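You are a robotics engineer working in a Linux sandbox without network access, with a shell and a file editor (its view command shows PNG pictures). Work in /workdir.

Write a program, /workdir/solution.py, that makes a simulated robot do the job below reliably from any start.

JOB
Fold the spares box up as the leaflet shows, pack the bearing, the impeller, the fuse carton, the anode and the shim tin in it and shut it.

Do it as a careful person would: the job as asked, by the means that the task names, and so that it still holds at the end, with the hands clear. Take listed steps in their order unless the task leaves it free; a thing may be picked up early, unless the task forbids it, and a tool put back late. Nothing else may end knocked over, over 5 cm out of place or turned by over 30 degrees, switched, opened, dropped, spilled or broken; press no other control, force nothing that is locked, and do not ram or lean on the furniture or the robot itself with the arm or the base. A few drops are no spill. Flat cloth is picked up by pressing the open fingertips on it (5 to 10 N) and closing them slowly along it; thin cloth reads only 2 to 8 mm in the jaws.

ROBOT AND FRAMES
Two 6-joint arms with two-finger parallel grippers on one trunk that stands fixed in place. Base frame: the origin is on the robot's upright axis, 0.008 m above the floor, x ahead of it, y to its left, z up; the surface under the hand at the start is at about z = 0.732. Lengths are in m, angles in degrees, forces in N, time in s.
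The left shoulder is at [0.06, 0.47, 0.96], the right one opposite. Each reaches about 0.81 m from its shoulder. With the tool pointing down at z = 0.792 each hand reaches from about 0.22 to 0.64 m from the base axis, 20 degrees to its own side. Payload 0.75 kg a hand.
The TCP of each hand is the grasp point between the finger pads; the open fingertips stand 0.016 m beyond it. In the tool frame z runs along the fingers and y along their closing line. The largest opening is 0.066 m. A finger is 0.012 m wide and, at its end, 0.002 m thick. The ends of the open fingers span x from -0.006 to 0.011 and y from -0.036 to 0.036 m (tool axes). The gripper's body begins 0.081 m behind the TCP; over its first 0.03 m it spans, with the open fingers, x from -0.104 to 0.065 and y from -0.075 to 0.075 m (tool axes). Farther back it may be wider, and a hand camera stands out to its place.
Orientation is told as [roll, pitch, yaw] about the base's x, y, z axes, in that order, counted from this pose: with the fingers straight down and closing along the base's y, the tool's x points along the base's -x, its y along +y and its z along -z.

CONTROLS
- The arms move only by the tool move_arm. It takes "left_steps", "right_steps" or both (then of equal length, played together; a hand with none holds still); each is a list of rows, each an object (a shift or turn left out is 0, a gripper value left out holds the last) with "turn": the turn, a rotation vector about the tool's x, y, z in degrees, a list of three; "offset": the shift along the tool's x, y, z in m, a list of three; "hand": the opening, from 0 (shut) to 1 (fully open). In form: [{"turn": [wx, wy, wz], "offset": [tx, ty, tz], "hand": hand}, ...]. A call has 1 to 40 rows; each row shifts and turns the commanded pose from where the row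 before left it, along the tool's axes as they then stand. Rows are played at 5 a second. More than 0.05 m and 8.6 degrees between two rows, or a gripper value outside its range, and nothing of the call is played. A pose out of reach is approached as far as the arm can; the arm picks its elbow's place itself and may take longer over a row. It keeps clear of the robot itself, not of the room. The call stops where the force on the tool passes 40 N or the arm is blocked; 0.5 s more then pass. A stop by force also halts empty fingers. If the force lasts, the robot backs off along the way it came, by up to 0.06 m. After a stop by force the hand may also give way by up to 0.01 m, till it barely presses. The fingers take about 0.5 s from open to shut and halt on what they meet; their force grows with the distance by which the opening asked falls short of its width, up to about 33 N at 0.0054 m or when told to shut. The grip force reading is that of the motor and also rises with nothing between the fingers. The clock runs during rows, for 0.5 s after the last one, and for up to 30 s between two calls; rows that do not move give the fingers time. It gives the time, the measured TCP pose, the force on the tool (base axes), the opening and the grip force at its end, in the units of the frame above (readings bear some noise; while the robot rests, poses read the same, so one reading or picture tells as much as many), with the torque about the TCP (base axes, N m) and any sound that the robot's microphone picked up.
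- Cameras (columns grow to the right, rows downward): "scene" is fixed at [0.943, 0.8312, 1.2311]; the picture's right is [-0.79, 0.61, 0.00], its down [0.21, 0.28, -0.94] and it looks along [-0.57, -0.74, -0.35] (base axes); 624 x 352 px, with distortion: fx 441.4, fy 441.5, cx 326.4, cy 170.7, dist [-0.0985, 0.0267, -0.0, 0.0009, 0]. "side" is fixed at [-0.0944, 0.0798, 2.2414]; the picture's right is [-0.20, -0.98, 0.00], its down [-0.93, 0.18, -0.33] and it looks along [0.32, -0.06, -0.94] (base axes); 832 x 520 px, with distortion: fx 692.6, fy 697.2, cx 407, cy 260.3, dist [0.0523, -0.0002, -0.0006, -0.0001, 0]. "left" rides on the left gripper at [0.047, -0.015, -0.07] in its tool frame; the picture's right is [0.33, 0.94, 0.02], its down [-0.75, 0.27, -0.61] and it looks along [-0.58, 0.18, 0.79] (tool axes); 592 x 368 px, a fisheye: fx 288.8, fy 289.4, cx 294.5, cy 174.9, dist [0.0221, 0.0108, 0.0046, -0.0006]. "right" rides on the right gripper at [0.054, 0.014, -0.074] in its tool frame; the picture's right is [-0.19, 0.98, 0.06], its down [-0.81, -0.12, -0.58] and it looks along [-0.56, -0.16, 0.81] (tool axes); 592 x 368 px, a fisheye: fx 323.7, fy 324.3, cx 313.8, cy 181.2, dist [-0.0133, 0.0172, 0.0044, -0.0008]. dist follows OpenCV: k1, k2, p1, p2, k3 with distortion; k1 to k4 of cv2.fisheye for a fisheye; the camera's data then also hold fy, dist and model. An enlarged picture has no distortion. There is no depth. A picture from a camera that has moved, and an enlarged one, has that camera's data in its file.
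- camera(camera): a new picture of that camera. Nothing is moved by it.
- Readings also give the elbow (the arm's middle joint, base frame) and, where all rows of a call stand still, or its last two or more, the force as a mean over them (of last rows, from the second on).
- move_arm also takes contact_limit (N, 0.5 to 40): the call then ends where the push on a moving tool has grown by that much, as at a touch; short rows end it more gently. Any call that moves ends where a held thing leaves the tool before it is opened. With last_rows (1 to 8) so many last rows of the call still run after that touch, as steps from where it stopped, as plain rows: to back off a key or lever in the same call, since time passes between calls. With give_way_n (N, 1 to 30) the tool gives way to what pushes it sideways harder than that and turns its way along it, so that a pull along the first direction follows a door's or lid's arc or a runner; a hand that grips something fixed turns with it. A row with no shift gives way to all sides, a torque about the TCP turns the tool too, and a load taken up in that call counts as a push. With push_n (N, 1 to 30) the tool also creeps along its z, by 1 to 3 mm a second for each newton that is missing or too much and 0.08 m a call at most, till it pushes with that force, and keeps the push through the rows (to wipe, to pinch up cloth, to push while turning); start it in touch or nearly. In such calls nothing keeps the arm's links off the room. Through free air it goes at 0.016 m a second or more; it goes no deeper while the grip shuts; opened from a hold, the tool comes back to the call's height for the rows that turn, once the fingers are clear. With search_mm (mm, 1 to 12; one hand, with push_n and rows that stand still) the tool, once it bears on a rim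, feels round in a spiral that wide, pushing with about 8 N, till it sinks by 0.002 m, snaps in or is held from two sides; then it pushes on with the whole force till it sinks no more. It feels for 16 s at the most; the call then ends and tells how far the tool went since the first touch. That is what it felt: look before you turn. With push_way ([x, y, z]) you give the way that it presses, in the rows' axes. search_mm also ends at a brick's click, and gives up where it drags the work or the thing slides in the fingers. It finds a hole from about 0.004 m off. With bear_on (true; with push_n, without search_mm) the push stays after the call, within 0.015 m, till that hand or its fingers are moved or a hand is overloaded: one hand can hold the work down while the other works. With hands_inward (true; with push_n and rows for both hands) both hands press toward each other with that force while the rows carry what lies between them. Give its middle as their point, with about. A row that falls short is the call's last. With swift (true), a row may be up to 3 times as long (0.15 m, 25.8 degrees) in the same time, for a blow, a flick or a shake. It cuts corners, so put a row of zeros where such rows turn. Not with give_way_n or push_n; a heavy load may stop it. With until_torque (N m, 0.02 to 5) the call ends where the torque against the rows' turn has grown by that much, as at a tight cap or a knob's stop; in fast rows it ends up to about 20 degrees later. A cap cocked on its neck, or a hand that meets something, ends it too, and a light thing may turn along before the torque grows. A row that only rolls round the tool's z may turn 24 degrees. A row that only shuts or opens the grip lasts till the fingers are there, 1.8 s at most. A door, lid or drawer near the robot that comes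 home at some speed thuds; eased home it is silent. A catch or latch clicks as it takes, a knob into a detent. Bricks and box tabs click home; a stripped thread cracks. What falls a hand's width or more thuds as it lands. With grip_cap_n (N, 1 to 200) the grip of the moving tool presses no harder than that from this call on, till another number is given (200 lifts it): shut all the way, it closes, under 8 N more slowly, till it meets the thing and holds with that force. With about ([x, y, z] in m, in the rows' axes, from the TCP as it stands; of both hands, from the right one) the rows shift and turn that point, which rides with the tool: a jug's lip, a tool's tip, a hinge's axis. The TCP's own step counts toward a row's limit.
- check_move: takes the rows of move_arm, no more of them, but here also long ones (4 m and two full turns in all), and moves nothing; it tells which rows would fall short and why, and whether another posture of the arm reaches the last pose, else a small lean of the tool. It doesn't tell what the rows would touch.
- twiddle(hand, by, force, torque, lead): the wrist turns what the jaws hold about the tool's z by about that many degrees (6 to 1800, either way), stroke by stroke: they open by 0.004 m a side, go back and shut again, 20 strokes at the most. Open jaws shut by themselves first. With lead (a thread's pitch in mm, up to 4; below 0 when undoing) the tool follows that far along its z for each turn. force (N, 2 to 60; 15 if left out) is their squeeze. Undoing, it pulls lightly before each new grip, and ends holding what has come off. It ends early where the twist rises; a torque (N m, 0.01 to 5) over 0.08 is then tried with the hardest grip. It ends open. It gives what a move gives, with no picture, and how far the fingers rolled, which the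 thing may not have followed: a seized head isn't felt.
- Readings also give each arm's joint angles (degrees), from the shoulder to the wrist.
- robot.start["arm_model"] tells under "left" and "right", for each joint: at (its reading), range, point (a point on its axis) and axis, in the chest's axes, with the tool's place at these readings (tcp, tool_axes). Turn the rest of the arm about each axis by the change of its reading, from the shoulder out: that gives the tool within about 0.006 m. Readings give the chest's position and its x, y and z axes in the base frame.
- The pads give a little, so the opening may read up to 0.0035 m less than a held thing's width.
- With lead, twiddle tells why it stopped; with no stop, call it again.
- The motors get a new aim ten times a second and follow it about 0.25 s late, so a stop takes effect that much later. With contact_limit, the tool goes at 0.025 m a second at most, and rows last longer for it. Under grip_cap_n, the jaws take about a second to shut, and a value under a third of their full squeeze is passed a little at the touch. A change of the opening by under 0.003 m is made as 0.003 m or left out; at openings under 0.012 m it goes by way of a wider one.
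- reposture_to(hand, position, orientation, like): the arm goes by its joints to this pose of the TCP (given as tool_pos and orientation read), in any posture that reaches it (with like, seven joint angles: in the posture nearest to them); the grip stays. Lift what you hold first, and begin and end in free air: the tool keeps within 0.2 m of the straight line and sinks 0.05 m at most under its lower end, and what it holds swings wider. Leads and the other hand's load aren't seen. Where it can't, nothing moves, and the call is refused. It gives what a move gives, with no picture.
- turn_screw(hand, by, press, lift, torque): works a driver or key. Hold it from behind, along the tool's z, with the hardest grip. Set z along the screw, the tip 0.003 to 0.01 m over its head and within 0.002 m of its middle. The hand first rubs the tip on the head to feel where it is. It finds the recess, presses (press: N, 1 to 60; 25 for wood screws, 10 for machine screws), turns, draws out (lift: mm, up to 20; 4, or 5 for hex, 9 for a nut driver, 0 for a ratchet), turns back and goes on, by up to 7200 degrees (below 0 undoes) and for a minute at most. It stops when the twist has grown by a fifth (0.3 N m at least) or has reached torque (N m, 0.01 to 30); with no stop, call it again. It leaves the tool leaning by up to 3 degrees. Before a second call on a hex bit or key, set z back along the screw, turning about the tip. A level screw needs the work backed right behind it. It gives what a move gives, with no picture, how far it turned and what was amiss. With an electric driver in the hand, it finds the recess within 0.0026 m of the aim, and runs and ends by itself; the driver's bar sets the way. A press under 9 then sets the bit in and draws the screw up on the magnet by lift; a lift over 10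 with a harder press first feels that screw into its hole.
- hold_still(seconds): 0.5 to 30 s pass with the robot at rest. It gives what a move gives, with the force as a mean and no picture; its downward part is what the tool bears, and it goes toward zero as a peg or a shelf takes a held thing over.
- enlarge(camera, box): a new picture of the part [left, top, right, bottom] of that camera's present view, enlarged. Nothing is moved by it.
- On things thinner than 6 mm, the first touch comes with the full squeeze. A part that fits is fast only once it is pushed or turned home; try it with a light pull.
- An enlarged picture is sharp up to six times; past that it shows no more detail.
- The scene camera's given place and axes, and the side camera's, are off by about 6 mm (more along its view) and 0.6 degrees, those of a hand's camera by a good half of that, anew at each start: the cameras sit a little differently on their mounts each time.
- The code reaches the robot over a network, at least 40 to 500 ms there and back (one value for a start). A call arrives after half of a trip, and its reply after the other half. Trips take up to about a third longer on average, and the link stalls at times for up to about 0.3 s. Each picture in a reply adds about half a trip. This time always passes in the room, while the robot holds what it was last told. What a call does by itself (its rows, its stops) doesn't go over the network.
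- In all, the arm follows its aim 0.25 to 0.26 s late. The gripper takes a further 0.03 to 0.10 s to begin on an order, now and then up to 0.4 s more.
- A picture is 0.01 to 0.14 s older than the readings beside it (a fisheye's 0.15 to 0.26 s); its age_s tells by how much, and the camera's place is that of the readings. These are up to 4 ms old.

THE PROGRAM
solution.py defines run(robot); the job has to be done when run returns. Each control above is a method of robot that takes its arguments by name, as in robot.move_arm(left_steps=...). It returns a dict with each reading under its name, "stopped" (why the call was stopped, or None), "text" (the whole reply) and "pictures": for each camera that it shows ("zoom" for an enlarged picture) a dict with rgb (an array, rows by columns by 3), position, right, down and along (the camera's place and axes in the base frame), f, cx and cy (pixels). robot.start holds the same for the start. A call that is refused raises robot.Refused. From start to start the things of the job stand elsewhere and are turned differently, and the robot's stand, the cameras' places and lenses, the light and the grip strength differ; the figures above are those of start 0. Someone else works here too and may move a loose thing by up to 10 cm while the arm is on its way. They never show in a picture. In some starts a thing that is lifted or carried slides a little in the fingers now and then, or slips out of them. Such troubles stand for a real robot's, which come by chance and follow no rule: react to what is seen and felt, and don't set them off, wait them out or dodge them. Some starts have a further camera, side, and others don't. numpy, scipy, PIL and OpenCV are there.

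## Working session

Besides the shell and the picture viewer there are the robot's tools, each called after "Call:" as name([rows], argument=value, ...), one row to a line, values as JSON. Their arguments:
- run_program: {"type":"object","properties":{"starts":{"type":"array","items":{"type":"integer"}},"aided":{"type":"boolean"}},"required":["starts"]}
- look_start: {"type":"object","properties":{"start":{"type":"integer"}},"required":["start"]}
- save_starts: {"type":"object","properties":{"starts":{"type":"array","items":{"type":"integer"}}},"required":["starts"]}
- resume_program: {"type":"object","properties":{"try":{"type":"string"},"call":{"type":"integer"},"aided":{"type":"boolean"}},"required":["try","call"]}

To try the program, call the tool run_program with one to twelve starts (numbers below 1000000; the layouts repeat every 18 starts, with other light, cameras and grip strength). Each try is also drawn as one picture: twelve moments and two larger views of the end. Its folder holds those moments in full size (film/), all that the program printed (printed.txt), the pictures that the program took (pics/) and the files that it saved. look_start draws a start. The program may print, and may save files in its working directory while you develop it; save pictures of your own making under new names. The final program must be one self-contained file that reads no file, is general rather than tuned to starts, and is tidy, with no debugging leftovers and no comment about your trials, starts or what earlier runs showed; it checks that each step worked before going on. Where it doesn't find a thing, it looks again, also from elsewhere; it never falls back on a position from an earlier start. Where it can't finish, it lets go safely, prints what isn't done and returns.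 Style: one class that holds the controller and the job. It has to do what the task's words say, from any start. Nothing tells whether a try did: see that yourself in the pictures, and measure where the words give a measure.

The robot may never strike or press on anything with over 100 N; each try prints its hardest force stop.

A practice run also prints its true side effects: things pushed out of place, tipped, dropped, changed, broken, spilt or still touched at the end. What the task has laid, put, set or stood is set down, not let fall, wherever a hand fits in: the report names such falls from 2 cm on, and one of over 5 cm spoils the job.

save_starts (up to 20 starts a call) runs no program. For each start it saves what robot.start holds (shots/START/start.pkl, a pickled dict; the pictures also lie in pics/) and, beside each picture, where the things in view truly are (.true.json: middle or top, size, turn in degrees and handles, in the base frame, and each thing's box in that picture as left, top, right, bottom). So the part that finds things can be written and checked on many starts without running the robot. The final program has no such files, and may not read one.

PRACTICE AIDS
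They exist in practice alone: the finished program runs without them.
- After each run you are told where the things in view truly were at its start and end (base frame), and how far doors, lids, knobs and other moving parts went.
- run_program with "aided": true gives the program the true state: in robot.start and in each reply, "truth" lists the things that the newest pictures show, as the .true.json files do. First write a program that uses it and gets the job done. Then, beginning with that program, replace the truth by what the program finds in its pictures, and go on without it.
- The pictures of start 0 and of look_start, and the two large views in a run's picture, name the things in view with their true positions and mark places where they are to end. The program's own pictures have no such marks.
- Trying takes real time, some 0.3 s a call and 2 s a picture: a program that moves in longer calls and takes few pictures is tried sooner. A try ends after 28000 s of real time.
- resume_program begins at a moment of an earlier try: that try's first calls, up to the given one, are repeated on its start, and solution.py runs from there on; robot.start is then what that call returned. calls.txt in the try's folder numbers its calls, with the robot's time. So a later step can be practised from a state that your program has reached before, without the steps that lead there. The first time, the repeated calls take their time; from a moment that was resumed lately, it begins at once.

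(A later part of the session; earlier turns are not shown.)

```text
truly, at the start (base frame, m): spares box middle [0.381, -0.103, 0.737], turned 21.0 degrees; bearing middle [0.384, -0.399, 0.746], turned 77.0 degrees; spares box inside top [0.38, -0.101, 0.739], turned 21.0 degrees; impeller middle [0.495, -0.364, 0.746], turned 123.0 degrees; fuse carton middle [0.675, -0.428, 0.746], turned -122.0 degrees; anode middle [0.54, 0.221, 0.745], turned 127.0 degrees; shim tin middle [0.339, 0.292, 0.746], turned -120.0 degrees; spares box back wall middle [0.343, -0.003, 0.737], turned to -0.0 degrees (shut 90.0, open 0.0); spares box lid middle [0.308, 0.091, 0.737], turned to 0.0 degrees (shut 90.0, open 0.0); spares box right back ear middle [0.457, 0.039, 0.737], turned to 0.0 degrees (shut 90.0, open 0.0); spares box left back ear middle [0.23, -0.046, 0.737], turned to 0.0 degrees (shut 90.0, open 0.0); spares box right lid wing middle [0.411, 0.133, 0.737], turned to 0.0 degrees (shut 90.0, open 0.0); spares box left lid wing middle [0.203, 0.055, 0.737], turned to 0.0 degrees (shut 90.0, open 0.0); spares box right side middle [0.494, -0.06, 0.737], turned to 0.0 degrees (shut 90.0, open 0.0); spares box left side middle [0.267, -0.145, 0.737], turned to 0.0 degrees (shut 90.0, open 0.0); spares box lid flap middle [0.274, 0.182, 0.737], turned to 0.0 degrees (shut 90.0, open 0.0)
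truly, at the end (base frame, m): spares box middle [0.359, -0.105, 0.737], turned -3.0 degrees; bearing middle [0.307, -0.134, 0.749], turned 148.0 degrees; spares box inside top [0.359, -0.103, 0.739], turned -3.0 degrees; impeller middle [0.355, -0.106, 0.749], turned 88.0 degrees; fuse carton middle [0.315, -0.067, 0.749], turned -48.0 degrees; anode middle [0.409, -0.075, 0.748], turned 102.0 degrees; shim tin middle [0.41, -0.145, 0.749], turned -39.0 degrees; spares box wall top middle [0.355, -0.184, 0.787], turned to 89.2 degrees (shut 90.0, open 0.0); spares box front wall middle [0.355, -0.187, 0.762], turned to 89.4 degrees (shut 90.0, open 0.0); spares box left front ear middle [0.288, -0.18, 0.762], turned to 89.6 degrees (shut 90.0, open 0.0); spares box lid flap middle [0.356, -0.175, 0.767], turned to 87.1 degrees (shut 90.0, open 0.0); spares box inner wall middle [0.356, -0.18, 0.763], turned to 90.0 degrees (shut 90.0, open 0.0); spares box right front ear middle [0.423, -0.187, 0.762], turned to 89.6 degrees (shut 90.0, open 0.0); spares box lid middle [0.359, -0.098, 0.787], turned to 92.5 degrees (shut 90.0, open 0.0); spares box left lid wing middle [0.269, -0.097, 0.768], turned to 94.6 degrees (shut 90.0, open 0.0); spares box left side middle [0.262, -0.101, 0.762], turned to 89.2 degrees (shut 90.0, open 0.0)
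truly, parts that move: spares box back wall turns from 90 (shut) to 0 (open) degrees: -0 at the start, -0 to 90.9 on the way, 87.4 at the end; spares box lid turns from 90 (shut) to 0 (open) degrees: 0 at the start, -1.7 to 92.5 on the way, 92.5 at the end; spares box right back ear turns from 90 (shut) to 0 (open) degrees: 0 at the start, -8.3 to 172 on the way, 89.5 at the end; spares box left back ear turns from 90 (shut) to 0 (open) degrees: 0 at the start, -39.3 to 172 on the way, 89.4 at the end; spares box right lid wing turns from 90 (shut) to 0 (open) degrees: 0 at the start, 0 to 172 on the way, 93 at the end; spares box left lid wing turns from 90 (shut) to 0 (open) degrees: 0 at the start, 0 to 172 on the way, 94.6 at the end; spares box right side turns from 90 (shut) to 0 (open) degrees: 0 at the start, 0 to 138.5 on the way, 89.9 at the end; spares box left side turns from 90 (shut) to 0 (open) degrees: 0 at the start, 0 to 149.8 on the way, 89.2 at the end
The box is packed and shut.

start 388: the program ran to its end; ended at 1746 s after 625 calls; force stops 0; side effects: none; picture: runs/132_start388/film.png
truly, at the start (base frame, m): spares box middle [0.302, -0.155, 0.732], turned 4.0 degrees; bearing middle [0.495, -0.4, 0.741], turned 20.0 degrees; spares box inside top [0.302, -0.153, 0.734], turned 4.0 degrees; impeller middle [0.422, 0.303, 0.741], turned -161.0 degrees; fuse carton middle [0.36, -0.386, 0.741], turned -127.0 degrees; anode middle [0.257, -0.447, 0.74], turned -30.0 degrees; shim tin middle [0.408, 0.204, 0.741], turned 11.0 degrees; spares box right lid wing middle [0.396, 0.064, 0.732], turned to 0.0 degrees (shut 90.0, open 0.0); spares box lid middle [0.286, 0.052, 0.732], turned to 0.0 degrees (shut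 90.0, open 0.0); spares box right back ear middle [0.414, -0.04, 0.732], turned to 0.0 degrees (shut 90.0, open 0.0); spares box back wall middle [0.294, -0.049, 0.732], turned to -0.0 degrees (shut 90.0, open 0.0); spares box lid flap middle [0.279, 0.148, 0.732], turned to 0.0 degrees (shut 90.0, open 0.0); spares box inner wall middle [0.314, -0.316, 0.732], turned to -0.0 degrees (shut 90.0, open 0.0); spares box wall top middle [0.312, -0.288, 0.732], turned to -0.0 degrees (shut 90.0, open 0.0); spares box left lid wing middle [0.175, 0.047, 0.732], turned to 0.0 degrees (shut 90.0, open 0.0); spares box right front ear middle [0.43, -0.253, 0.732], turned to -0.0 degrees (shut 90.0, open 0.0)
truly, at the end (base frame, m): spares box middle [0.362, -0.104, 0.732], turned -10.0 degrees; bearing middle [0.306, -0.129, 0.744], turned 85.0 degrees; spares box inside top [0.363, -0.103, 0.734], turned -10.0 degrees; impeller middle [0.325, -0.066, 0.744], turned 95.0 degrees; fuse carton middle [0.402, -0.14, 0.744], turned -161.0 degrees; anode middle [0.362, -0.103, 0.743], turned 36.0 degrees; shim tin middle [0.418, -0.088, 0.744], turned 85.0 degrees; spares box wall top middle [0.349, -0.181, 0.781], turned to 90.1 degrees (shut 90.0, open 0.0); spares box front wall middle [0.348, -0.185, 0.757], turned to 89.4 degrees (shut 90.0, open 0.0); spares box lid flap middle [0.35, -0.173, 0.761], turned to 87.0 degrees (shut 90.0, open 0.0); spares box inner wall middle [0.349, -0.178, 0.757], turned to 89.0 degrees (shut 90.0, open 0.0); spares box left front ear middle [0.282, -0.169, 0.757], turned to 89.6 degrees (shut 90.0, open 0.0); spares box right front ear middle [0.415, -0.193, 0.757], turned to 89.6 degrees (shut 90.0, open 0.0); spares box lid middle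 [0.364, -0.097, 0.781], turned to 92.6 degrees (shut 90.0, open 0.0); spares box left lid wing middle [0.273, -0.084, 0.762], turned to 92.4 degrees (shut 90.0, open 0.0); spares box right lid wing middle [0.453, -0.117, 0.762], turned to 91.8 degrees (shut 90.0, open 0.0)
truly, parts that move: spares box right lid wing turns from 90 (shut) to 0 (open) degrees: 0 at the start, -0.1 to 172 on the way, 91.8 at the end; spares box lid turns from 90 (shut) to 0 (open) degrees: 0 at the start, -1.7 to 92.6 on the way, 92.6 at the end; spares box right back ear turns from 90 (shut) to 0 (open) degrees: 0 at the start, -15.9 to 172 on the way, 89.4 at the end; spares box back wall turns from 90 (shut) to 0 (open) degrees: -0 at the start, -0.3 to 90.9 on the way, 87.4 at the end; spares box lid flap turns from 90 (shut) to 0 (open) degrees: 0 at the start, -40.8 to 105.6 on the way, 87 at the end; spares box inner wall turns from 90 (shut) to 0 (open) degrees: -0 at the start, -0.9 to 109.9 on the way, 89 at the end; spares box wall top turns from 90 (shut) to 0 (open) degrees: -0 at the start, -0 to 96.2 on the way, 90.1 at the end; spares box left lid wing turns from 90 (shut) to 0 (open) degrees: 0 at the start, 0 to 172 on the way, 92.4 at the end
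The box is packed and shut.

start 389: the program ran to its end; ended at 1798 s after 643 calls; force stops 0; side effects: none; picture: runs/132_start389/film.png
truly, at the start (base frame, m): spares box middle [0.341, -0.138, 0.737], turned 10.0 degrees; bearing middle [0.654, -0.41, 0.746], turned 45.0 degrees; spares box inside top [0.341, -0.137, 0.739], turned 10.0 degrees; impeller middle [0.564, 0.27, 0.746], turned 116.0 degrees; fuse carton middle [0.423, -0.412, 0.746], turned 103.0 degrees; anode middle [0.417, 0.25, 0.745], turned -15.0 degrees; shim tin middle [0.582, -0.545, 0.746], turned 35.0 degrees; spares box inner wall middle [0.37, -0.297, 0.737], turned to -0.0 degrees (shut 90.0, open 0.0); spares box wall top middle [0.365, -0.27, 0.737], turned to -0.0 degrees (shut 90.0, open 0.0); spares box front wall middle [0.36, -0.243, 0.737], turned to -0.0 degrees (shut 90.0, open 0.0); spares box right front ear middle [0.48, -0.222, 0.737], turned to -0.0 degrees (shut 90.0, open 0.0); spares box left front ear middle [0.241, -0.266, 0.737], turned to -0.0 degrees (shut 90.0, open 0.0); spares box lid middle [0.304, 0.066, 0.737], turned to 0.0 degrees (shut 90.0, open 0.0); spares box back wall middle [0.322, -0.034, 0.737], turned to -0.0 degrees (shut 90.0, open 0.0); spares box left lid wing middle [0.195, 0.049, 0.737], turned to 0.0 degrees (shut 90.0, open 0.0); leaflet middle [0.603, -0.139, 0.868], turned -89.0 degrees
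truly, at the end (base frame, m): spares box middle [0.374, -0.102, 0.737], turned 3.0 degrees; bearing middle [0.324, -0.138, 0.749], turned -129.0 degrees; spares box inside top [0.373, -0.101, 0.739], turned 3.0 degrees; impeller middle [0.329, -0.072, 0.749], turned 48.0 degrees; fuse carton middle [0.42, -0.129, 0.749], turned 34.0 degrees; anode middle [0.421, -0.068, 0.748], turned -72.0 degrees; shim tin middle [0.376, -0.096, 0.749], turned 164.0 degrees; spares box wall top middle [0.378, -0.181, 0.786], turned to 88.6 degrees (shut 90.0, open 0.0); spares box left front ear middle [0.31, -0.184, 0.762], turned to 89.6 degrees (shut 90.0, open 0.0); spares box front wall middle [0.378, -0.184, 0.762], turned to 89.4 degrees (shut 90.0, open 0.0); spares box inner wall middle [0.378, -0.177, 0.762], turned to 90.5 degrees (shut 90.0, open 0.0); spares box lid flap middle [0.377, -0.172, 0.763], turned to 86.0 degrees (shut 90.0, open 0.0); spares box right front ear middle [0.445, -0.177, 0.762], turned to 89.6 degrees (shut 90.0, open 0.0); spares box left side middle [0.277, -0.107, 0.762], turned to 89.4 degrees (shut 90.0, open 0.0); spares box left lid wing middle [0.282, -0.103, 0.766], turned to 92.5 degrees (shut 90.0, open 0.0); spares box lid middle [0.373, -0.095, 0.785], turned to 93.7 degrees (shut 90.0, open 0.0)
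truly, parts that move: spares box inner wall turns from 90 (shut) to 0 (open) degrees: -0 at the start, -0 to 110.4 on the way, 90.5 at the end; spares box wall top turns from 90 (shut) to 0 (open) degrees: -0 at the start, -0 to 97.3 on the way, 88.6 at the end; spares box front wall turns from 90 (shut) to 0 (open) degrees: -0 at the start, -0.1 to 91.4 on the way, 89.4 at the end; spares box right front ear turns from 90 (shut) to 0 (open) degrees: -0 at the start, -10.8 to 172 on the way, 89.6 at the end; spares box left front ear turns from 90 (shut) to 0 (open) degrees: -0 at the start, -39.7 to 172 on the way, 89.6 at the end; spares box lid turns from 90 (shut) to 0 (open) degrees: 0 at the start, -4.5 to 93.7 on the way, 93.7 at the end; spares box back wall turns from 90 (shut) to 0 (open) degrees: -0 at the start, -0.1 to 90.8 on the way, 87.5 at the end; spares box left lid wing turns from 90 (shut) to 0 (open) degrees: 0 at the start, 0 to 172 on the way, 92.5 at the end
The box is packed and shut.
```

```bash
cd /workdir; ls runs/132_start74/film | tail -4; python3 - <<'E'
import glob
from PIL import Image
ds=sorted(glob.glob('/workdir/runs/132_start*'),key=lambda d:int(d.split('start')[1]))
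ims=[Image.open(d+'/film.png') for d in ds]; print(ims[0].size)
W,H=ims[0].size
out=Image.new('RGB',(4*400,3*260))
for i,im in enumerate(ims):
    out.paste(im.crop((0,int(H*.6),W//2,H)).resize((400,260)),(i%4*400,i//4*260))
out.save('/tmp/m.png')
E
sed -n 143,312p src/e_job.py
```

```text
08_1090s.png
09_1282s.png
10_1598s.png
11_1853s.png
(1280, 1000)
    def hold(self, hand, paths, force=22):
        """Pin the box down with both open fingertips, unless that hand is doing so."""
        if self.trim[hand] and hand not in self.adrift:
            return
        self.rise(hand, 75)
        path = self.choose(hand, paths)
        self.travel(hand, path[0])
        self.go(hand, path[1:], step=20)
        landed = self.reached(hand)
        self.press(hand, force)
        self.box = self.box @ at(*.8 * (self.reached(hand) - landed)[:2, 3])

    def take_wall(self, move=np.eye(4)):
        """The right hand grips the finished front wall so that it can make that move with it."""
        above, on, _ = self.choose(RIGHT, np.concatenate([wall_grip(), move @ wall_grip()[:, 1:]], 1), 30)
        self.travel(RIGHT, above, 30)
        self.go(RIGHT, on, step=15)
        require(5 < self.grip(RIGHT, 0) < 14, "the front wall is not in the jaws")
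        return on

    def take_sheet(self, hand=LEFT):
        require(.8 < self.grip(hand, 0) < 6, "the card is not in the jaws")

    def feel_height(self, hand, path, expected):
        """Come down by the first three poses till the fingertips touch; gives the others, shifted by what was felt."""
        self.go(hand, path[1:3], step=15)
        self.press(hand, 7)
        self.set_press(hand, 0)
        return at(z=np.clip(self.reached(hand)[2, 3] - expected, -5, 5)) @ path[3:]

    # ------------------------------------------------------------ folding

    def load_offset(self, hand, panel, force):
        """How far toward a panel's edge, from the middle between the fingertips, the hand bears on what is under it."""
        along = (self.box @ CREASE[panel])[:3, 1]
        return -1000 * along @ self.reply[hand + "_wrist_torque"] / force

    def lift_edge(self, hand, panel, upright, limits):
        """One straddle; first the hand rolls a step toward its inner fingertip for each limit that the load lies beyond."""
        poses, openings = straddle_stroke(panel, upright, -3.8)
        self.travel(hand, poses[0])
        self.go(hand, poses[1:3], step=15)
        self.press(hand, 26)
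        for roll, limit in zip((-3.1, -2.4, -1.7), limits):
            if self.load_offset(hand, panel, 26) < limit:
                break
            poses, openings = straddle_stroke(panel, upright, roll)
            self.go(hand, poses[2])
        self.go(hand, poses[3], openings[3], grip_cap_n=12)
        caught = self.grip(hand, openings[3], 12) > 55
        if caught:
            self.go(hand, poses[4:-5], openings[4:-5])
        self.set_press(hand, 4)
        self.grip(hand, self.opening(hand) + 6, 12)
        if caught:
            self.go(hand, poses[-5:], openings[-5:])
        self.rise(hand, 75, JAWS)

    def prise(self, panel, least):
        """Lift a flat panel far enough that its edge stays off the top."""
        self.let_go()
        for limits in 2 * [(0, 18), (0, 0), (0,), (0, 18, 18)]:
            if self.angles[panel] > least:
                return
            hand, path = self.choose_hand(straddle(panel))
            try:
                self.lift_edge(hand, panel, path[0], limits)
            except RuntimeError as trouble:
                self.report("lift the " + panel, trouble)
                self.let_go()
            self.look(hand, {panel: 14})
        require(self.angles[panel] > least, f"the {panel} does not come off the top")

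    def fold_side(self, g):
        side = SIDES[g] + " side"
        if self.angles[side] > 68:
            return
        self.begin(side, SIDES[g] + " front ear", SIDES[g] + " back ear")
        self.prise(side, 7)
        sweeps = {hand: side_sweep(g, end, self.angles[side]) for hand, end in ENDS.items()}
        hand = max(ENDS, key=lambda each: self.merits(each, sweeps[each], self.box).max())
        self.hold(OTHER[hand], side_pin(g, -ENDS[hand]))
        path = self.choose(hand, sweeps[hand])
        self.travel(hand, path[0])
        path = self.feel_height(hand, path, 0)
        self.go(hand, path[:-6], step=8, grip_cap_n=200)
        with suppress(RuntimeError):  # the ears may stop the last of the stroke
            self.go(hand, path[-6:-4], step=5)
            self.call("hold_still", seconds=1)
        self.go(hand, path[-4:])
        self.let_go()
        self.look(hand, {side: 75, SIDES[g] + " front ear": -8, SIDES[g] + " back ear": -8})
        require(self.angles[side] > 66, f"the {side} has not stayed up")

    def fold_ear(self, g, hand):
        side, ear, end = SIDES[g] + " side", SIDES[g] + (" back ear" if hand == LEFT else " front ear"), ENDS[hand]
        self.begin(ear, side)
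        self.hold(OTHER[hand], PINS[OTHER[hand]])
        if self.angles[ear] < 55:
            path = self.choose(hand, ear_sweep(g, end, self.angles[ear]))
            self.travel(hand, path[0])
            self.go(hand, path[1:])
            self.angles[ear] = 65
        path, openings = self.choose(hand, ear_pinch(g, end, self.angles[side]), 45), EAR_PINCH[:, 3]
        self.travel(hand, path[0], openings[0])
        self.go(hand, path[1:-1], openings[1:-1], step=15, grip_cap_n=200)
        self.go(hand, path[-1], openings[-1], grip_cap_n=7)
        doubled = 4.5 < self.grip(hand, 0) < 11
        self.grip(hand, 14)
        self.go(hand, [*path[-2:1:-1], at(0, -20 * end) @ path[0]], [*openings[-2:1:-1], openings[0]], step=15)
        self.look(hand, {ear: 92, side: self.angles[side]})
        require(doubled, f"the {ear} was not pressed flat")

    def raise_front_wall(self):
        if self.angles["front wall"] > 28:
            return
        self.begin("front wall", "wall top")
        self.prise("wall top", 9)
        self.hold(LEFT, PINS[LEFT])
        path = self.choose(RIGHT, wall_lift(), 40)
        self.travel(RIGHT, path[0], 40)
        self.go(RIGHT, self.feel_height(RIGHT, path, 0), step=9, grip_cap_n=200)
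        self.let_go()
        self.angles["wall top"] = max(self.angles["wall top"], 17)
        self.look(RIGHT, {"front wall": 40})
        require(self.angles["front wall"] > 28, "the front wall has not stayed up")

    def roll_front_wall(self):
        self.begin("inner wall", "front wall", "wall top", "far side", "near side")
        path = self.choose(LEFT, side_grip())
        self.travel(LEFT, path[0])
        self.go(LEFT, path[1:])
        self.take_sheet()
        self.press(LEFT, 9)
        path = self.choose(RIGHT, roll_over(self.angles["front wall"], self.angles["wall top"] + self.angles["inner wall"]))
        openings = ROLL_OVER[:, 6] - ROLL_OVER[:, 7]
        self.travel(RIGHT, path[0])
        for rows, force in ((slice(1, 7), 200), (slice(7, 11), 12), (slice(11, 17), 200)):
            self.go(RIGHT, path[rows], openings[rows], step=6, grip_cap_n=force)
        latched = any(self.latch_tabs(path[17:], openings[17:]) for _ in range(7))
        self.angles.update({"front wall": 52, "wall top": 57, "inner wall": 44})
        self.go(RIGHT, path[15], JAWS, grip_cap_n=200)
        self.let_go()
        require(latched, "the inner wall has not stayed down")
        self.angles.update(FRONT_FOLDED)
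        self.look(RIGHT, {})

    def latch_tabs(self, path, openings):
        """Pinch the double wall and rock it; tells whether it then stays shut."""
        for rows in (slice(0, 2), slice(2, 3), slice(3, None)):
            self.go(RIGHT, path[rows], openings[rows], step=6, grip_cap_n=200)
        require(self.grip(RIGHT, 0) > 6.3, "the inner wall has not come along")
        self.rock_wall(path[-1])
        return 6 < self.grip(RIGHT, 0, 5) < 13

    def rock_wall(self, on):
        """Rock the double wall in a light grip, so that the tabs drop into their slots."""
        self.grip(RIGHT, 0, 7)
        self.go(RIGHT, at(0, -78, 10) @ rx([-7, 5, -7, 0]) @ at(0, 78, -14) @ on)
        self.grip(RIGHT, 30)

    def seat_tabs(self):
        self.let_go()
        self.hold(RIGHT, at(z=49) @ holding((0,), (-75,), (0, -12), (-90, 90)), 28)
        height = self.reached(RIGHT)[2, 3]
        self.rise(RIGHT, 110)
        self.look(RIGHT, {})
        require(41 < height < 55, "the front wall was not pressed home")

    def lock_front_wall(self):
```

View /tmp/m.png

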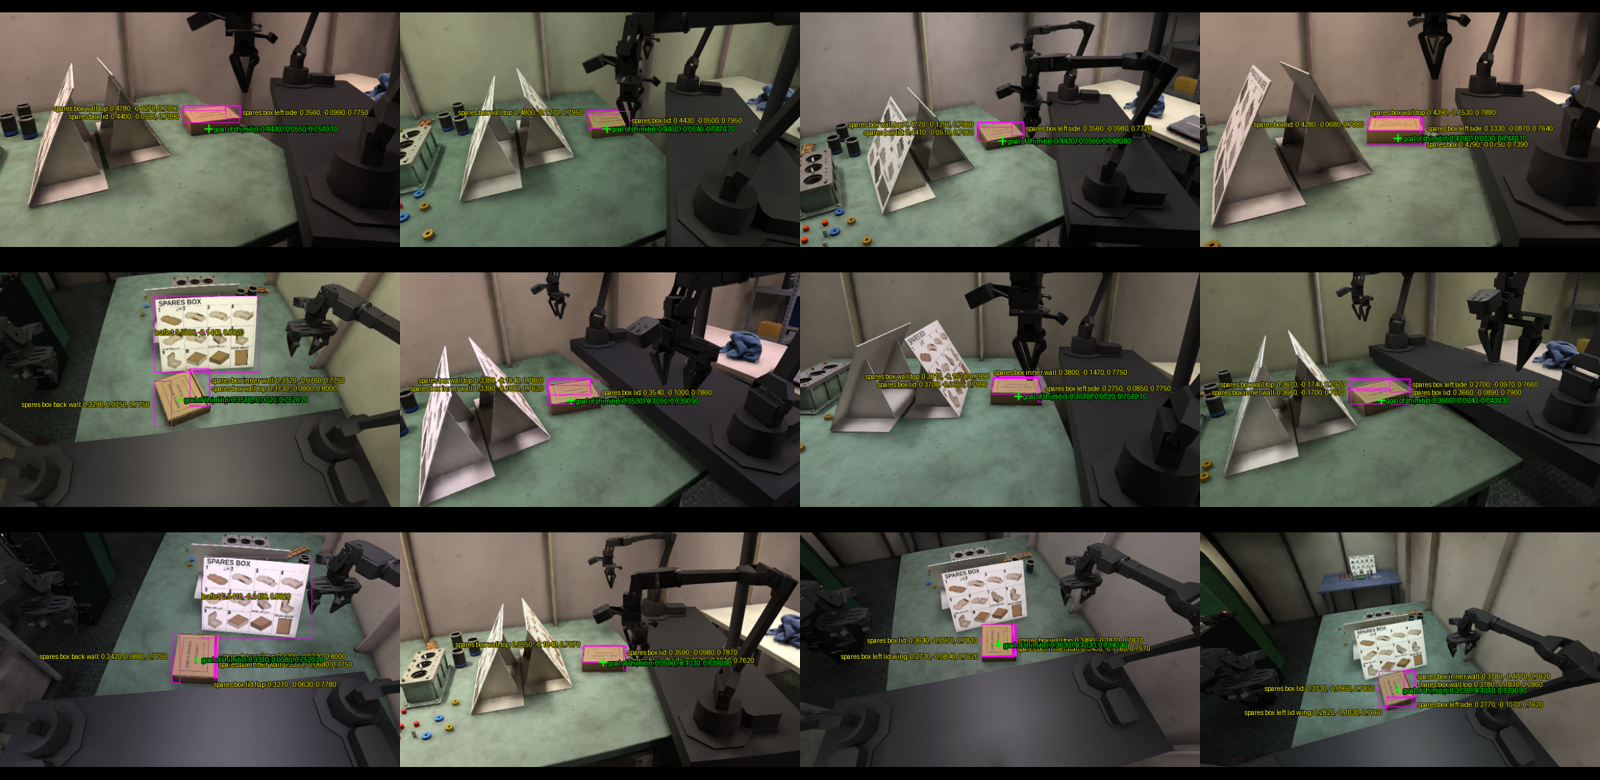

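Call:
run_program(starts=[390,391,392,393,394,395,396,397,90012,90013,90015,90016])

```text
start 390: the program ran to its end; ended at 1805 s after 604 calls; force stops 0; side effects: none; picture: runs/133_start390/film.png
truly, at the start (base frame, m): spares box middle [0.375, -0.067, 0.737], turned 35.0 degrees; bearing middle [0.269, 0.279, 0.746], turned 174.0 degrees; spares box inside top [0.374, -0.065, 0.739], turned 35.0 degrees; impeller middle [0.691, -0.23, 0.746], turned -138.0 degrees; fuse carton middle [0.577, -0.217, 0.746], turned 177.0 degrees; anode middle [0.439, 0.371, 0.745], turned -158.0 degrees; shim tin middle [0.531, -0.34, 0.746], turned -15.0 degrees; spares box right back ear middle [0.413, 0.089, 0.737], turned to 0.0 degrees (shut 90.0, open 0.0); spares box back wall middle [0.314, 0.02, 0.737], turned to -0.0 degrees (shut 90.0, open 0.0); spares box right lid wing middle [0.344, 0.169, 0.737], turned to 0.0 degrees (shut 90.0, open 0.0); spares box lid middle [0.255, 0.103, 0.737], turned to 0.0 degrees (shut 90.0, open 0.0); spares box right side middle [0.474, 0.003, 0.737], turned to 0.0 degrees (shut 90.0, open 0.0); spares box lid flap middle [0.2, 0.182, 0.737], turned to 0.0 degrees (shut 90.0, open 0.0); spares box left back ear middle [0.215, -0.05, 0.737], turned to 0.0 degrees (shut 90.0, open 0.0); spares box left lid wing middle [0.163, 0.042, 0.737], turned to 0.0 degrees (shut 90.0, open 0.0); spares box left front ear middle [0.337, -0.224, 0.737], turned to -0.0 degrees (shut 90.0, open 0.0)
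truly, at the end (base frame, m): spares box middle [0.408, -0.092, 0.737], turned 5.0 degrees; bearing middle [0.358, -0.062, 0.749], turned -87.0 degrees; spares box inside top [0.408, -0.09, 0.739], turned 5.0 degrees; impeller middle [0.361, -0.123, 0.749], turned 95.0 degrees; fuse carton middle [0.457, -0.108, 0.749], turned 110.0 degrees; anode middle [0.445, -0.051, 0.748], turned 110.0 degrees; shim tin middle [0.404, -0.091, 0.749], turned -175.0 degrees; spares box left front ear middle [0.347, -0.176, 0.762], turned to 89.6 degrees (shut 90.0, open 0.0); spares box wall top middle [0.415, -0.17, 0.786], turned to 89.1 degrees (shut 90.0, open 0.0); spares box front wall middle [0.415, -0.174, 0.762], turned to 89.4 degrees (shut 90.0, open 0.0); spares box inner wall middle [0.414, -0.167, 0.762], turned to 90.0 degrees (shut 90.0, open 0.0); spares box lid flap middle [0.414, -0.162, 0.765], turned to 86.6 degrees (shut 90.0, open 0.0); spares box right front ear middle [0.482, -0.164, 0.762], turned to 89.6 degrees (shut 90.0, open 0.0); spares box left side middle [0.312, -0.1, 0.762], turned to 89.3 degrees (shut 90.0, open 0.0); spares box left lid wing middle [0.317, -0.096, 0.767], turned to 91.8 degrees (shut 90.0, open 0.0); spares box lid middle [0.407, -0.085, 0.786], turned to 93.1 degrees (shut 90.0, open 0.0)
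truly, parts that move: spares box right back ear turns from 90 (shut) to 0 (open) degrees: 0 at the start, -15.7 to 172 on the way, 89.4 at the end; spares box back wall turns from 90 (shut) to 0 (open) degrees: -0 at the start, -0 to 90.8 on the way, 87.5 at the end; spares box right lid wing turns from 90 (shut) to 0 (open) degrees: 0 at the start, 0 to 172 on the way, 92.1 at the end; spares box lid turns from 90 (shut) to 0 (open) degrees: 0 at the start, -2.7 to 93.1 on the way, 93.1 at the end; spares box right side turns from 90 (shut) to 0 (open) degrees: 0 at the start, 0 to 142 on the way, 90.1 at the end; spares box lid flap turns from 90 (shut) to 0 (open) degrees: 0 at the start, -41.3 to 115.8 on the way, 86.6 at the end; spares box left back ear turns from 90 (shut) to 0 (open) degrees: 0 at the start, -27.9 to 172 on the way, 89.5 at the end; spares box left lid wing turns from 90 (shut) to 0 (open) degrees: 0 at the start, 0 to 172 on the way, 91.8 at the end
The box is packed and shut.

start 391: the program ran to its end; ended at 1841 s after 675 calls; force stops 0; side effects: none; picture: runs/133_start391/film.png
truly, at the start (base frame, m): spares box middle [0.337, -0.239, 0.741], turned -4.0 degrees; bearing middle [0.487, -0.49, 0.75], turned -27.0 degrees; spares box inside top [0.337, -0.237, 0.743], turned -4.0 degrees; impeller middle [0.608, 0.17, 0.75], turned -86.0 degrees; fuse carton middle [0.359, -0.588, 0.75], turned -35.0 degrees; anode middle [0.65, -0.524, 0.749], turned -44.0 degrees; shim tin middle [0.502, 0.162, 0.75], turned 143.0 degrees; spares box left lid wing middle [0.24, -0.022, 0.741], turned to 0.0 degrees (shut 90.0, open 0.0); spares box lid middle [0.351, -0.032, 0.741], turned to 0.0 degrees (shut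 90.0, open 0.0); spares box lid flap middle [0.357, 0.064, 0.741], turned to 0.0 degrees (shut 90.0, open 0.0); spares box back wall middle [0.344, -0.133, 0.741], turned to -0.0 degrees (shut 90.0, open 0.0); spares box left back ear middle [0.223, -0.125, 0.741], turned to 0.0 degrees (shut 90.0, open 0.0); spares box right lid wing middle [0.461, -0.036, 0.741], turned to 0.0 degrees (shut 90.0, open 0.0); spares box inner wall middle [0.326, -0.4, 0.741], turned to -0.0 degrees (shut 90.0, open 0.0); spares box wall top middle [0.328, -0.373, 0.741], turned to -0.0 degrees (shut 90.0, open 0.0); spares box front wall middle [0.33, -0.345, 0.741], turned to -0.0 degrees (shut 90.0, open 0.0)
truly, at the end (base frame, m): spares box middle [0.344, -0.128, 0.741], turned 0.0 degrees; bearing middle [0.295, -0.16, 0.753], turned 50.0 degrees; spares box inside top [0.344, -0.126, 0.743], turned 0.0 degrees; impeller middle [0.301, -0.095, 0.753], turned -135.0 degrees; fuse carton middle [0.399, -0.157, 0.753], turned -79.0 degrees; anode middle [0.346, -0.132, 0.752], turned -105.0 degrees; shim tin middle [0.394, -0.098, 0.753], turned -171.0 degrees; spares box wall top middle [0.343, -0.207, 0.791], turned to 87.0 degrees (shut 90.0, open 0.0); spares box front wall middle [0.343, -0.21, 0.766], turned to 89.4 degrees (shut 90.0, open 0.0); spares box left front ear middle [0.276, -0.206, 0.766], turned to 89.6 degrees (shut 90.0, open 0.0); spares box inner wall middle [0.344, -0.203, 0.767], turned to 92.2 degrees (shut 90.0, open 0.0); spares box lid flap middle [0.344, -0.198, 0.769], turned to 86.5 degrees (shut 90.0, open 0.0); spares box right front ear middle [0.411, -0.207, 0.766], turned to 89.6 degrees (shut 90.0, open 0.0); spares box lid middle [0.344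, -0.121, 0.79], turned to 93.2 degrees (shut 90.0, open 0.0); spares box left lid wing middle [0.253, -0.124, 0.771], turned to 93.1 degrees (shut 90.0, open 0.0); spares box left side middle [0.247, -0.128, 0.766], turned to 89.3 degrees (shut 90.0, open 0.0)
truly, parts that move: spares box left lid wing turns from 90 (shut) to 0 (open) degrees: 0 at the start, 0 to 172 on the way, 93.1 at the end; spares box lid turns from 90 (shut) to 0 (open) degrees: 0 at the start, -1.7 to 93.2 on the way, 93.2 at the end; spares box lid flap turns from 90 (shut) to 0 (open) degrees: 0 at the start, -40.5 to 115.1 on the way, 86.5 at the end; spares box back wall turns from 90 (shut) to 0 (open) degrees: -0 at the start, -0.7 to 90.9 on the way, 87.5 at the end; spares box left back ear turns from 90 (shut) to 0 (open) degrees: 0 at the start, -27 to 172 on the way, 89.6 at the end; spares box right lid wing turns from 90 (shut) to 0 (open) degrees: 0 at the start, 0 to 172 on the way, 92.4 at the end; spares box inner wall turns from 90 (shut) to 0 (open) degrees: -0 at the start, -1.2 to 111 on the way, 92.2 at the end; spares box wall top turns from 90 (shut) to 0 (open) degrees: -0 at the start, -0 to 96.7 on the way, 87 at the end
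The box is packed and shut.

start 392: the program ran to its end; ended at 1935 s after 691 calls; force stops 0; side effects: none; picture: runs/133_start392/film.png
truly, at the start (base frame, m): spares box middle [0.351, -0.215, 0.737], turned 31.0 degrees; bearing middle [0.356, 0.142, 0.746], turned 124.0 degrees; spares box inside top [0.35, -0.213, 0.739], turned 31.0 degrees; impeller middle [0.533, -0.561, 0.746], turned 11.0 degrees; fuse carton middle [0.428, -0.506, 0.746], turned -129.0 degrees; anode middle [0.505, -0.468, 0.745], turned -39.0 degrees; shim tin middle [0.299, 0.193, 0.746], turned -72.0 degrees; spares box lid middle [0.245, -0.037, 0.737], turned to -0.0 degrees (shut 90.0, open 0.0); spares box back wall middle [0.297, -0.123, 0.737], turned to -0.0 degrees (shut 90.0, open 0.0); spares box right lid wing middle [0.339, 0.023, 0.737], turned to 0.0 degrees (shut 90.0, open 0.0); spares box right back ear middle [0.401, -0.062, 0.737], turned to 0.0 degrees (shut 90.0, open 0.0); spares box lid flap middle [0.196, 0.046, 0.737], turned to 0.0 degrees (shut 90.0, open 0.0); spares box left lid wing middle [0.148, -0.091, 0.737], turned to 0.0 degrees (shut 90.0, open 0.0); spares box left back ear middle [0.193, -0.186, 0.737], turned to 0.0 degrees (shut 90.0, open 0.0); spares box right side middle [0.455, -0.153, 0.737], turned to 0.0 degrees (shut 90.0, open 0.0); spares box left side middle [0.247, -0.277, 0.737], turned to 0.0 degrees (shut 90.0, open 0.0)
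truly, at the end (base frame, m): spares box middle [0.356, -0.117, 0.737], turned -2.0 degrees; bearing middle [0.31, -0.082, 0.749], turned 76.0 degrees; spares box inside top [0.356, -0.116, 0.739], turned -2.0 degrees; impeller middle [0.305, -0.146, 0.749], turned 13.0 degrees; fuse carton middle [0.4, -0.148, 0.749], turned -152.0 degrees; anode middle [0.354, -0.12, 0.748], turned -167.0 degrees; shim tin middle [0.409, -0.092, 0.749], turned 94.0 degrees; spares box wall top middle [0.353, -0.196, 0.786], turned to 85.0 degrees (shut 90.0, open 0.0); spares box front wall middle [0.353, -0.199, 0.762], turned to 89.4 degrees (shut 90.0, open 0.0); spares box left front ear middle [0.286, -0.193, 0.762], turned to 89.6 degrees (shut 90.0, open 0.0); spares box inner wall middle [0.353, -0.192, 0.763], turned to 94.1 degrees (shut 90.0, open 0.0); spares box lid flap middle [0.353, -0.188, 0.765], turned to 87.1 degrees (shut 90.0, open 0.0); spares box right front ear middle [0.42, -0.198, 0.761], turned to 89.6 degrees (shut 90.0, open 0.0); spares box lid middle [0.356, -0.111, 0.785], turned to 92.6 degrees (shut 90.0, open 0.0); spares box left lid wing middle [0.265, -0.11, 0.767], turned to 92.4 degrees (shut 90.0, open 0.0); spares box left side middle [0.259, -0.114, 0.762], turned to 89.3 degrees (shut 90.0, open 0.0)
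truly, parts that move: spares box lid turns from 90 (shut) to 0 (open) degrees: -0 at the start, -2.1 to 92.6 on the way, 92.6 at the end; spares box back wall turns from 90 (shut) to 0 (open) degrees: -0 at the start, -0.3 to 90.9 on the way, 87.9 at the end; spares box right lid wing turns from 90 (shut) to 0 (open) degrees: 0 at the start, -0.3 to 172 on the way, 92.6 at the end; spares box right back ear turns from 90 (shut) to 0 (open) degrees: 0 at the start, -13.5 to 172 on the way, 89.5 at the end; spares box lid flap turns from 90 (shut) to 0 (open) degrees: 0 at the start, -40.9 to 117 on the way, 87.1 at the end; spares box left lid wing turns from 90 (shut) to 0 (open) degrees: 0 at the start, 0 to 172 on the way, 92.4 at the end; spares box left back ear turns from 90 (shut) to 0 (open) degrees: 0 at the start, -14.4 to 172 on the way, 89.4 at the end; spares box right side turns from 90 (shut) to 0 (open) degrees: 0 at the start, 0 to 141.1 on the way, 90.6 at the end
A try to fold up the near side failed: the near side has not stayed up
The box is packed and shut.

start 393: the program ran to its end; ended at 1871 s after 572 calls; force stops 0; side effects: none; picture: runs/133_start393/film.png
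truly, at the start (base frame, m): spares box middle [0.429, -0.098, 0.745], turned 5.0 degrees; bearing middle [0.593, 0.247, 0.754], turned -52.0 degrees; spares box inside top [0.429, -0.096, 0.746], turned 5.0 degrees; impeller middle [0.462, -0.418, 0.754], turned -2.0 degrees; fuse carton middle [0.596, -0.444, 0.753], turned 59.0 degrees; anode middle [0.417, 0.316, 0.753], turned -91.0 degrees; shim tin middle [0.769, -0.365, 0.753], turned 4.0 degrees; spares box inner wall middle [0.443, -0.259, 0.745], turned to -0.0 degrees (shut 90.0, open 0.0); spares box wall top middle [0.441, -0.232, 0.745], turned to -0.0 degrees (shut 90.0, open 0.0); spares box front wall middle [0.439, -0.204, 0.745], turned to -0.0 degrees (shut 90.0, open 0.0); spares box left front ear middle [0.318, -0.216, 0.745], turned to -0.0 degrees (shut 90.0, open 0.0); spares box left lid wing middle [0.3, 0.102, 0.745], turned to 0.0 degrees (shut 90.0, open 0.0); spares box left back ear middle [0.299, -0.003, 0.745], turned to 0.0 degrees (shut 90.0, open 0.0); spares box right front ear middle [0.559, -0.194, 0.745], turned to -0.0 degrees (shut 90.0, open 0.0); spares box lid middle [0.411, 0.108, 0.745], turned to 0.0 degrees (shut 90.0, open 0.0); spares box back wall middle [0.42, 0.008, 0.745], turned to -0.0 degrees (shut 90.0, open 0.0)
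truly, at the end (base frame, m): spares box middle [0.389, -0.099, 0.745], turned 3.0 degrees; bearing middle [0.338, -0.064, 0.757], turned -63.0 degrees; spares box inside top [0.389, -0.097, 0.746], turned 3.0 degrees; impeller middle [0.341, -0.133, 0.757], turned 18.0 degrees; fuse carton middle [0.446, -0.126, 0.756], turned 108.0 degrees; anode middle [0.435, -0.067, 0.756], turned 108.0 degrees; shim tin middle [0.387, -0.093, 0.756], turned 80.0 degrees; spares box wall top middle [0.394, -0.177, 0.794], turned to 88.5 degrees (shut 90.0, open 0.0); spares box left front ear middle [0.326, -0.181, 0.77], turned to 89.6 degrees (shut 90.0, open 0.0); spares box front wall middle [0.394, -0.181, 0.77], turned to 89.4 degrees (shut 90.0, open 0.0); spares box inner wall middle [0.394, -0.173, 0.77], turned to 90.7 degrees (shut 90.0, open 0.0); spares box lid flap middle [0.393, -0.169, 0.772], turned to 86.7 degrees (shut 90.0, open 0.0); spares box right front ear middle [0.461, -0.173, 0.77], turned to 89.6 degrees (shut 90.0, open 0.0); spares box left side middle [0.293, -0.104, 0.77], turned to 89.3 degrees (shut 90.0, open 0.0); spares box left lid wing middle [0.299, -0.1, 0.774], turned to 95.3 degrees (shut 90.0, open 0.0); spares box lid middle [0.389, -0.092, 0.793], turned to 93.0 degrees (shut 90.0, open 0.0)
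truly, parts that move: spares box inner wall turns from 90 (shut) to 0 (open) degrees: -0 at the start, -0 to 110.5 on the way, 90.7 at the end; spares box wall top turns from 90 (shut) to 0 (open) degrees: -0 at the start, -0 to 97.3 on the way, 88.5 at the end; spares box front wall turns from 90 (shut) to 0 (open) degrees: -0 at the start, -0.1 to 91.4 on the way, 89.4 at the end; spares box left front ear turns from 90 (shut) to 0 (open) degrees: -0 at the start, -35.5 to 172 on the way, 89.6 at the end; spares box left lid wing turns from 90 (shut) to 0 (open) degrees: 0 at the start, -0.1 to 172 on the way, 95.3 at the end; spares box left back ear turns from 90 (shut) to 0 (open) degrees: 0 at the start, -35.4 to 172 on the way, 89.5 at the end; spares box right front ear turns from 90 (shut) to 0 (open) degrees: -0 at the start, -8.1 to 172 on the way, 89.6 at the end; spares box lid turns from 90 (shut) to 0 (open) degrees: 0 at the start, -1.5 to 93 on the way, 93 at the end
The box is packed and shut.

start 394: the program ran to its end; ended at 1704 s after 622 calls; force stops 0; side effects: none; picture: runs/133_start394/film.png
truly, at the start (base frame, m): spares box middle [0.354, -0.115, 0.733], turned 5.0 degrees; bearing middle [0.54, 0.195, 0.741], turned -22.0 degrees; spares box inside top [0.354, -0.114, 0.734], turned 5.0 degrees; impeller middle [0.467, 0.23, 0.742], turned -46.0 degrees; fuse carton middle [0.499, -0.383, 0.741], turned 74.0 degrees; anode middle [0.281, -0.393, 0.741], turned 18.0 degrees; shim tin middle [0.639, -0.432, 0.741], turned 173.0 degrees; spares box back wall middle [0.345, -0.01, 0.733], turned to -0.0 degrees (shut 90.0, open 0.0); spares box lid middle [0.336, 0.091, 0.733], turned to 0.0 degrees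 (shut 90.0, open 0.0); spares box right back ear middle [0.465, 0.001, 0.733], turned to 0.0 degrees (shut 90.0, open 0.0); spares box right lid wing middle [0.446, 0.104, 0.733], turned to 0.0 degrees (shut 90.0, open 0.0); spares box left back ear middle [0.224, -0.021, 0.733], turned to 0.0 degrees (shut 90.0, open 0.0); spares box left lid wing middle [0.225, 0.084, 0.733], turned to 0.0 degrees (shut 90.0, open 0.0); spares box lid flap middle [0.327, 0.187, 0.733], turned to 0.0 degrees (shut 90.0, open 0.0); spares box inner wall middle [0.369, -0.276, 0.733], turned to -0.0 degrees (shut 90.0, open 0.0); spares box right side middle [0.475, -0.105, 0.733], turned to 0.0 degrees (shut 90.0, open 0.0)
truly, at the end (base frame, m): spares box middle [0.386, -0.097, 0.733], turned 3.0 degrees; bearing middle [0.34, -0.069, 0.744], turned -54.0 degrees; spares box inside top [0.386, -0.096, 0.734], turned 3.0 degrees; impeller middle [0.391, -0.104, 0.745], turned 33.0 degrees; fuse carton middle [0.335, -0.124, 0.744], turned 93.0 degrees; anode middle [0.436, -0.129, 0.744], turned 33.0 degrees; shim tin middle [0.432, -0.063, 0.744], turned -84.0 degrees; spares box wall top middle [0.39, -0.176, 0.782], turned to 89.4 degrees (shut 90.0, open 0.0); spares box left front ear middle [0.323, -0.179, 0.758], turned to 89.6 degrees (shut 90.0, open 0.0); spares box front wall middle [0.39, -0.179, 0.757], turned to 89.4 degrees (shut 90.0, open 0.0); spares box inner wall middle [0.39, -0.172, 0.758], turned to 89.8 degrees (shut 90.0, open 0.0); spares box lid flap middle [0.39, -0.167, 0.76], turned to 86.6 degrees (shut 90.0, open 0.0); spares box right front ear middle [0.457, -0.172, 0.757], turned to 89.6 degrees (shut 90.0, open 0.0); spares box left side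 middle [0.289, -0.102, 0.757], turned to 89.3 degrees (shut 90.0, open 0.0); spares box left lid wing middle [0.295, -0.098, 0.762], turned to 93.3 degrees (shut 90.0, open 0.0); spares box lid middle [0.386, -0.09, 0.781], turned to 93.0 degrees (shut 90.0, open 0.0)
truly, parts that move: spares box back wall turns from 90 (shut) to 0 (open) degrees: -0 at the start, -0 to 91 on the way, 87.5 at the end; spares box lid turns from 90 (shut) to 0 (open) degrees: 0 at the start, -2.2 to 93 on the way, 93 at the end; spares box right back ear turns from 90 (shut) to 0 (open) degrees: 0 at the start, -11.8 to 172 on the way, 89.7 at the end; spares box right lid wing turns from 90 (shut) to 0 (open) degrees: 0 at the start, 0 to 172 on the way, 93.8 at the end; spares box left back ear turns from 90 (shut) to 0 (open) degrees: 0 at the start, -35.8 to 172 on the way, 89.4 at the end; spares box left lid wing turns from 90 (shut) to 0 (open) degrees: 0 at the start, 0 to 172 on the way, 93.3 at the end; spares box lid flap turns from 90 (shut) to 0 (open) degrees: 0 at the start, -31.3 to 113.5 on the way, 86.6 at the end; spares box inner wall turns from 90 (shut) to 0 (open) degrees: -0 at the start, -1.3 to 111.4 on the way, 89.8 at the end
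A try to pack the fuse carton failed: stopped in row 2 (right hand): the held thing left the tool; the commanded pose is now the measured one
The box is packed and shut.

start 395: the program ran to its end; ended at 3094 s after 1096 calls; force stops 1, the hardest at 40 N; side effects: none; picture: runs/133_start395/film.png
truly, at the start (base frame, m): spares box middle [0.376, -0.005, 0.75], turned 34.0 degrees; bearing middle [0.573, -0.204, 0.759], turned -115.0 degrees; spares box inside top [0.375, -0.004, 0.752], turned 34.0 degrees; impeller middle [0.519, -0.247, 0.759], turned 106.0 degrees; fuse carton middle [0.298, 0.371, 0.759], turned 139.0 degrees; anode middle [0.687, -0.178, 0.758], turned 86.0 degrees; shim tin middle [0.43, 0.346, 0.759], turned 0.0 degrees; spares box right back ear middle [0.416, 0.15, 0.75], turned to 0.0 degrees (shut 90.0, open 0.0); spares box right lid wing middle [0.349, 0.231, 0.75], turned to 0.0 degrees (shut 90.0, open 0.0); spares box back wall middle [0.316, 0.083, 0.75], turned to -0.0 degrees (shut 90.0, open 0.0); spares box lid middle [0.259, 0.166, 0.75], turned to 0.0 degrees (shut 90.0, open 0.0); leaflet middle [0.607, 0.132, 0.881], turned -58.0 degrees; spares box right side middle [0.476, 0.063, 0.75], turned to 0.0 degrees (shut 90.0, open 0.0); spares box left front ear middle [0.337, -0.162, 0.75], turned to -0.0 degrees (shut 90.0, open 0.0); spares box left side middle [0.276, -0.073, 0.75], turned to 0.0 degrees (shut 90.0, open 0.0); spares box front wall middle [0.436, -0.093, 0.75], turned to -0.0 degrees (shut 90.0, open 0.0)
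truly, at the end (base frame, m): spares box middle [0.289, 0.026, 0.75], turned -10.0 degrees; bearing middle [0.219, 0.01, 0.762], turned 56.0 degrees; spares box inside top [0.289, 0.028, 0.752], turned -10.0 degrees; impeller middle [0.247, 0.066, 0.762], turned 35.0 degrees; fuse carton middle [0.34, 0.052, 0.762], turned -87.0 degrees; anode middle [0.396, -0.045, 0.775], turned 34.0 degrees; shim tin middle [0.43, 0.346, 0.759], turned 0.0 degrees; spares box lid flap middle [0.333, 0.281, 0.873], turned to 49.3 degrees (shut 90.0, open 0.0); spares box left lid wing middle [0.231, 0.222, 0.833], turned to 93.2 degrees (shut 90.0, open 0.0); spares box lid middle [0.321, 0.213, 0.815], turned to -1.1 degrees (shut 90.0, open 0.0); spares box right lid wing middle [0.409, 0.191, 0.833], turned to 96.3 degrees (shut 90.0, open 0.0); spares box back wall middle [0.306, 0.127, 0.763], turned to 31.6 degrees (shut 90.0, open 0.0); spares box left back ear middle [0.233, 0.11, 0.775], turned to 101.3 degrees (shut 90.0, open 0.0); spares box right back ear middle [0.37, 0.093, 0.774], turned to 88.0 degrees (shut 90.0, open 0.0); spares box wall top middle [0.275, -0.051, 0.8], turned to 81.6 degrees (shut 90.0, open 0.0); spares box right front ear middle [0.341, -0.062, 0.774], turned to 89.7 degrees (shut 90.0, open 0.0)
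truly, parts that move: spares box right back ear turns from 90 (shut) to 0 (open) degrees: 0 at the start, -10.6 to 172 on the way, 88 at the end; spares box right lid wing turns from 90 (shut) to 0 (open) degrees: 0 at the start, -0.4 to 172 on the way, 96.3 at the end; spares box back wall turns from 90 (shut) to 0 (open) degrees: -0 at the start, -0 to 90.9 on the way, 31.6 at the end; spares box lid turns from 90 (shut) to 0 (open) degrees: 0 at the start, -1.8 to 12.4 on the way, -1.1 at the end; spares box right side turns from 90 (shut) to 0 (open) degrees: 0 at the start, 0 to 139.7 on the way, 91.6 at the end; spares box left front ear turns from 90 (shut) to 0 (open) degrees: -0 at the start, -26.4 to 172 on the way, 89.6 at the end; spares box left side turns from 90 (shut) to 0 (open) degrees: 0 at the start, 0 to 145.9 on the way, 90.5 at the end; spares box front wall turns from 90 (shut) to 0 (open) degrees: -0 at the start, -0.1 to 91.4 on the way, 89.5 at the end
A try to raise the front wall failed: stopped in row 7 (left hand): the force on the tool passed its limit at 40 N (the readings are from after the stop); the commanded pose is now the measured one
A try to pack the anode failed: the anode is not to be seen
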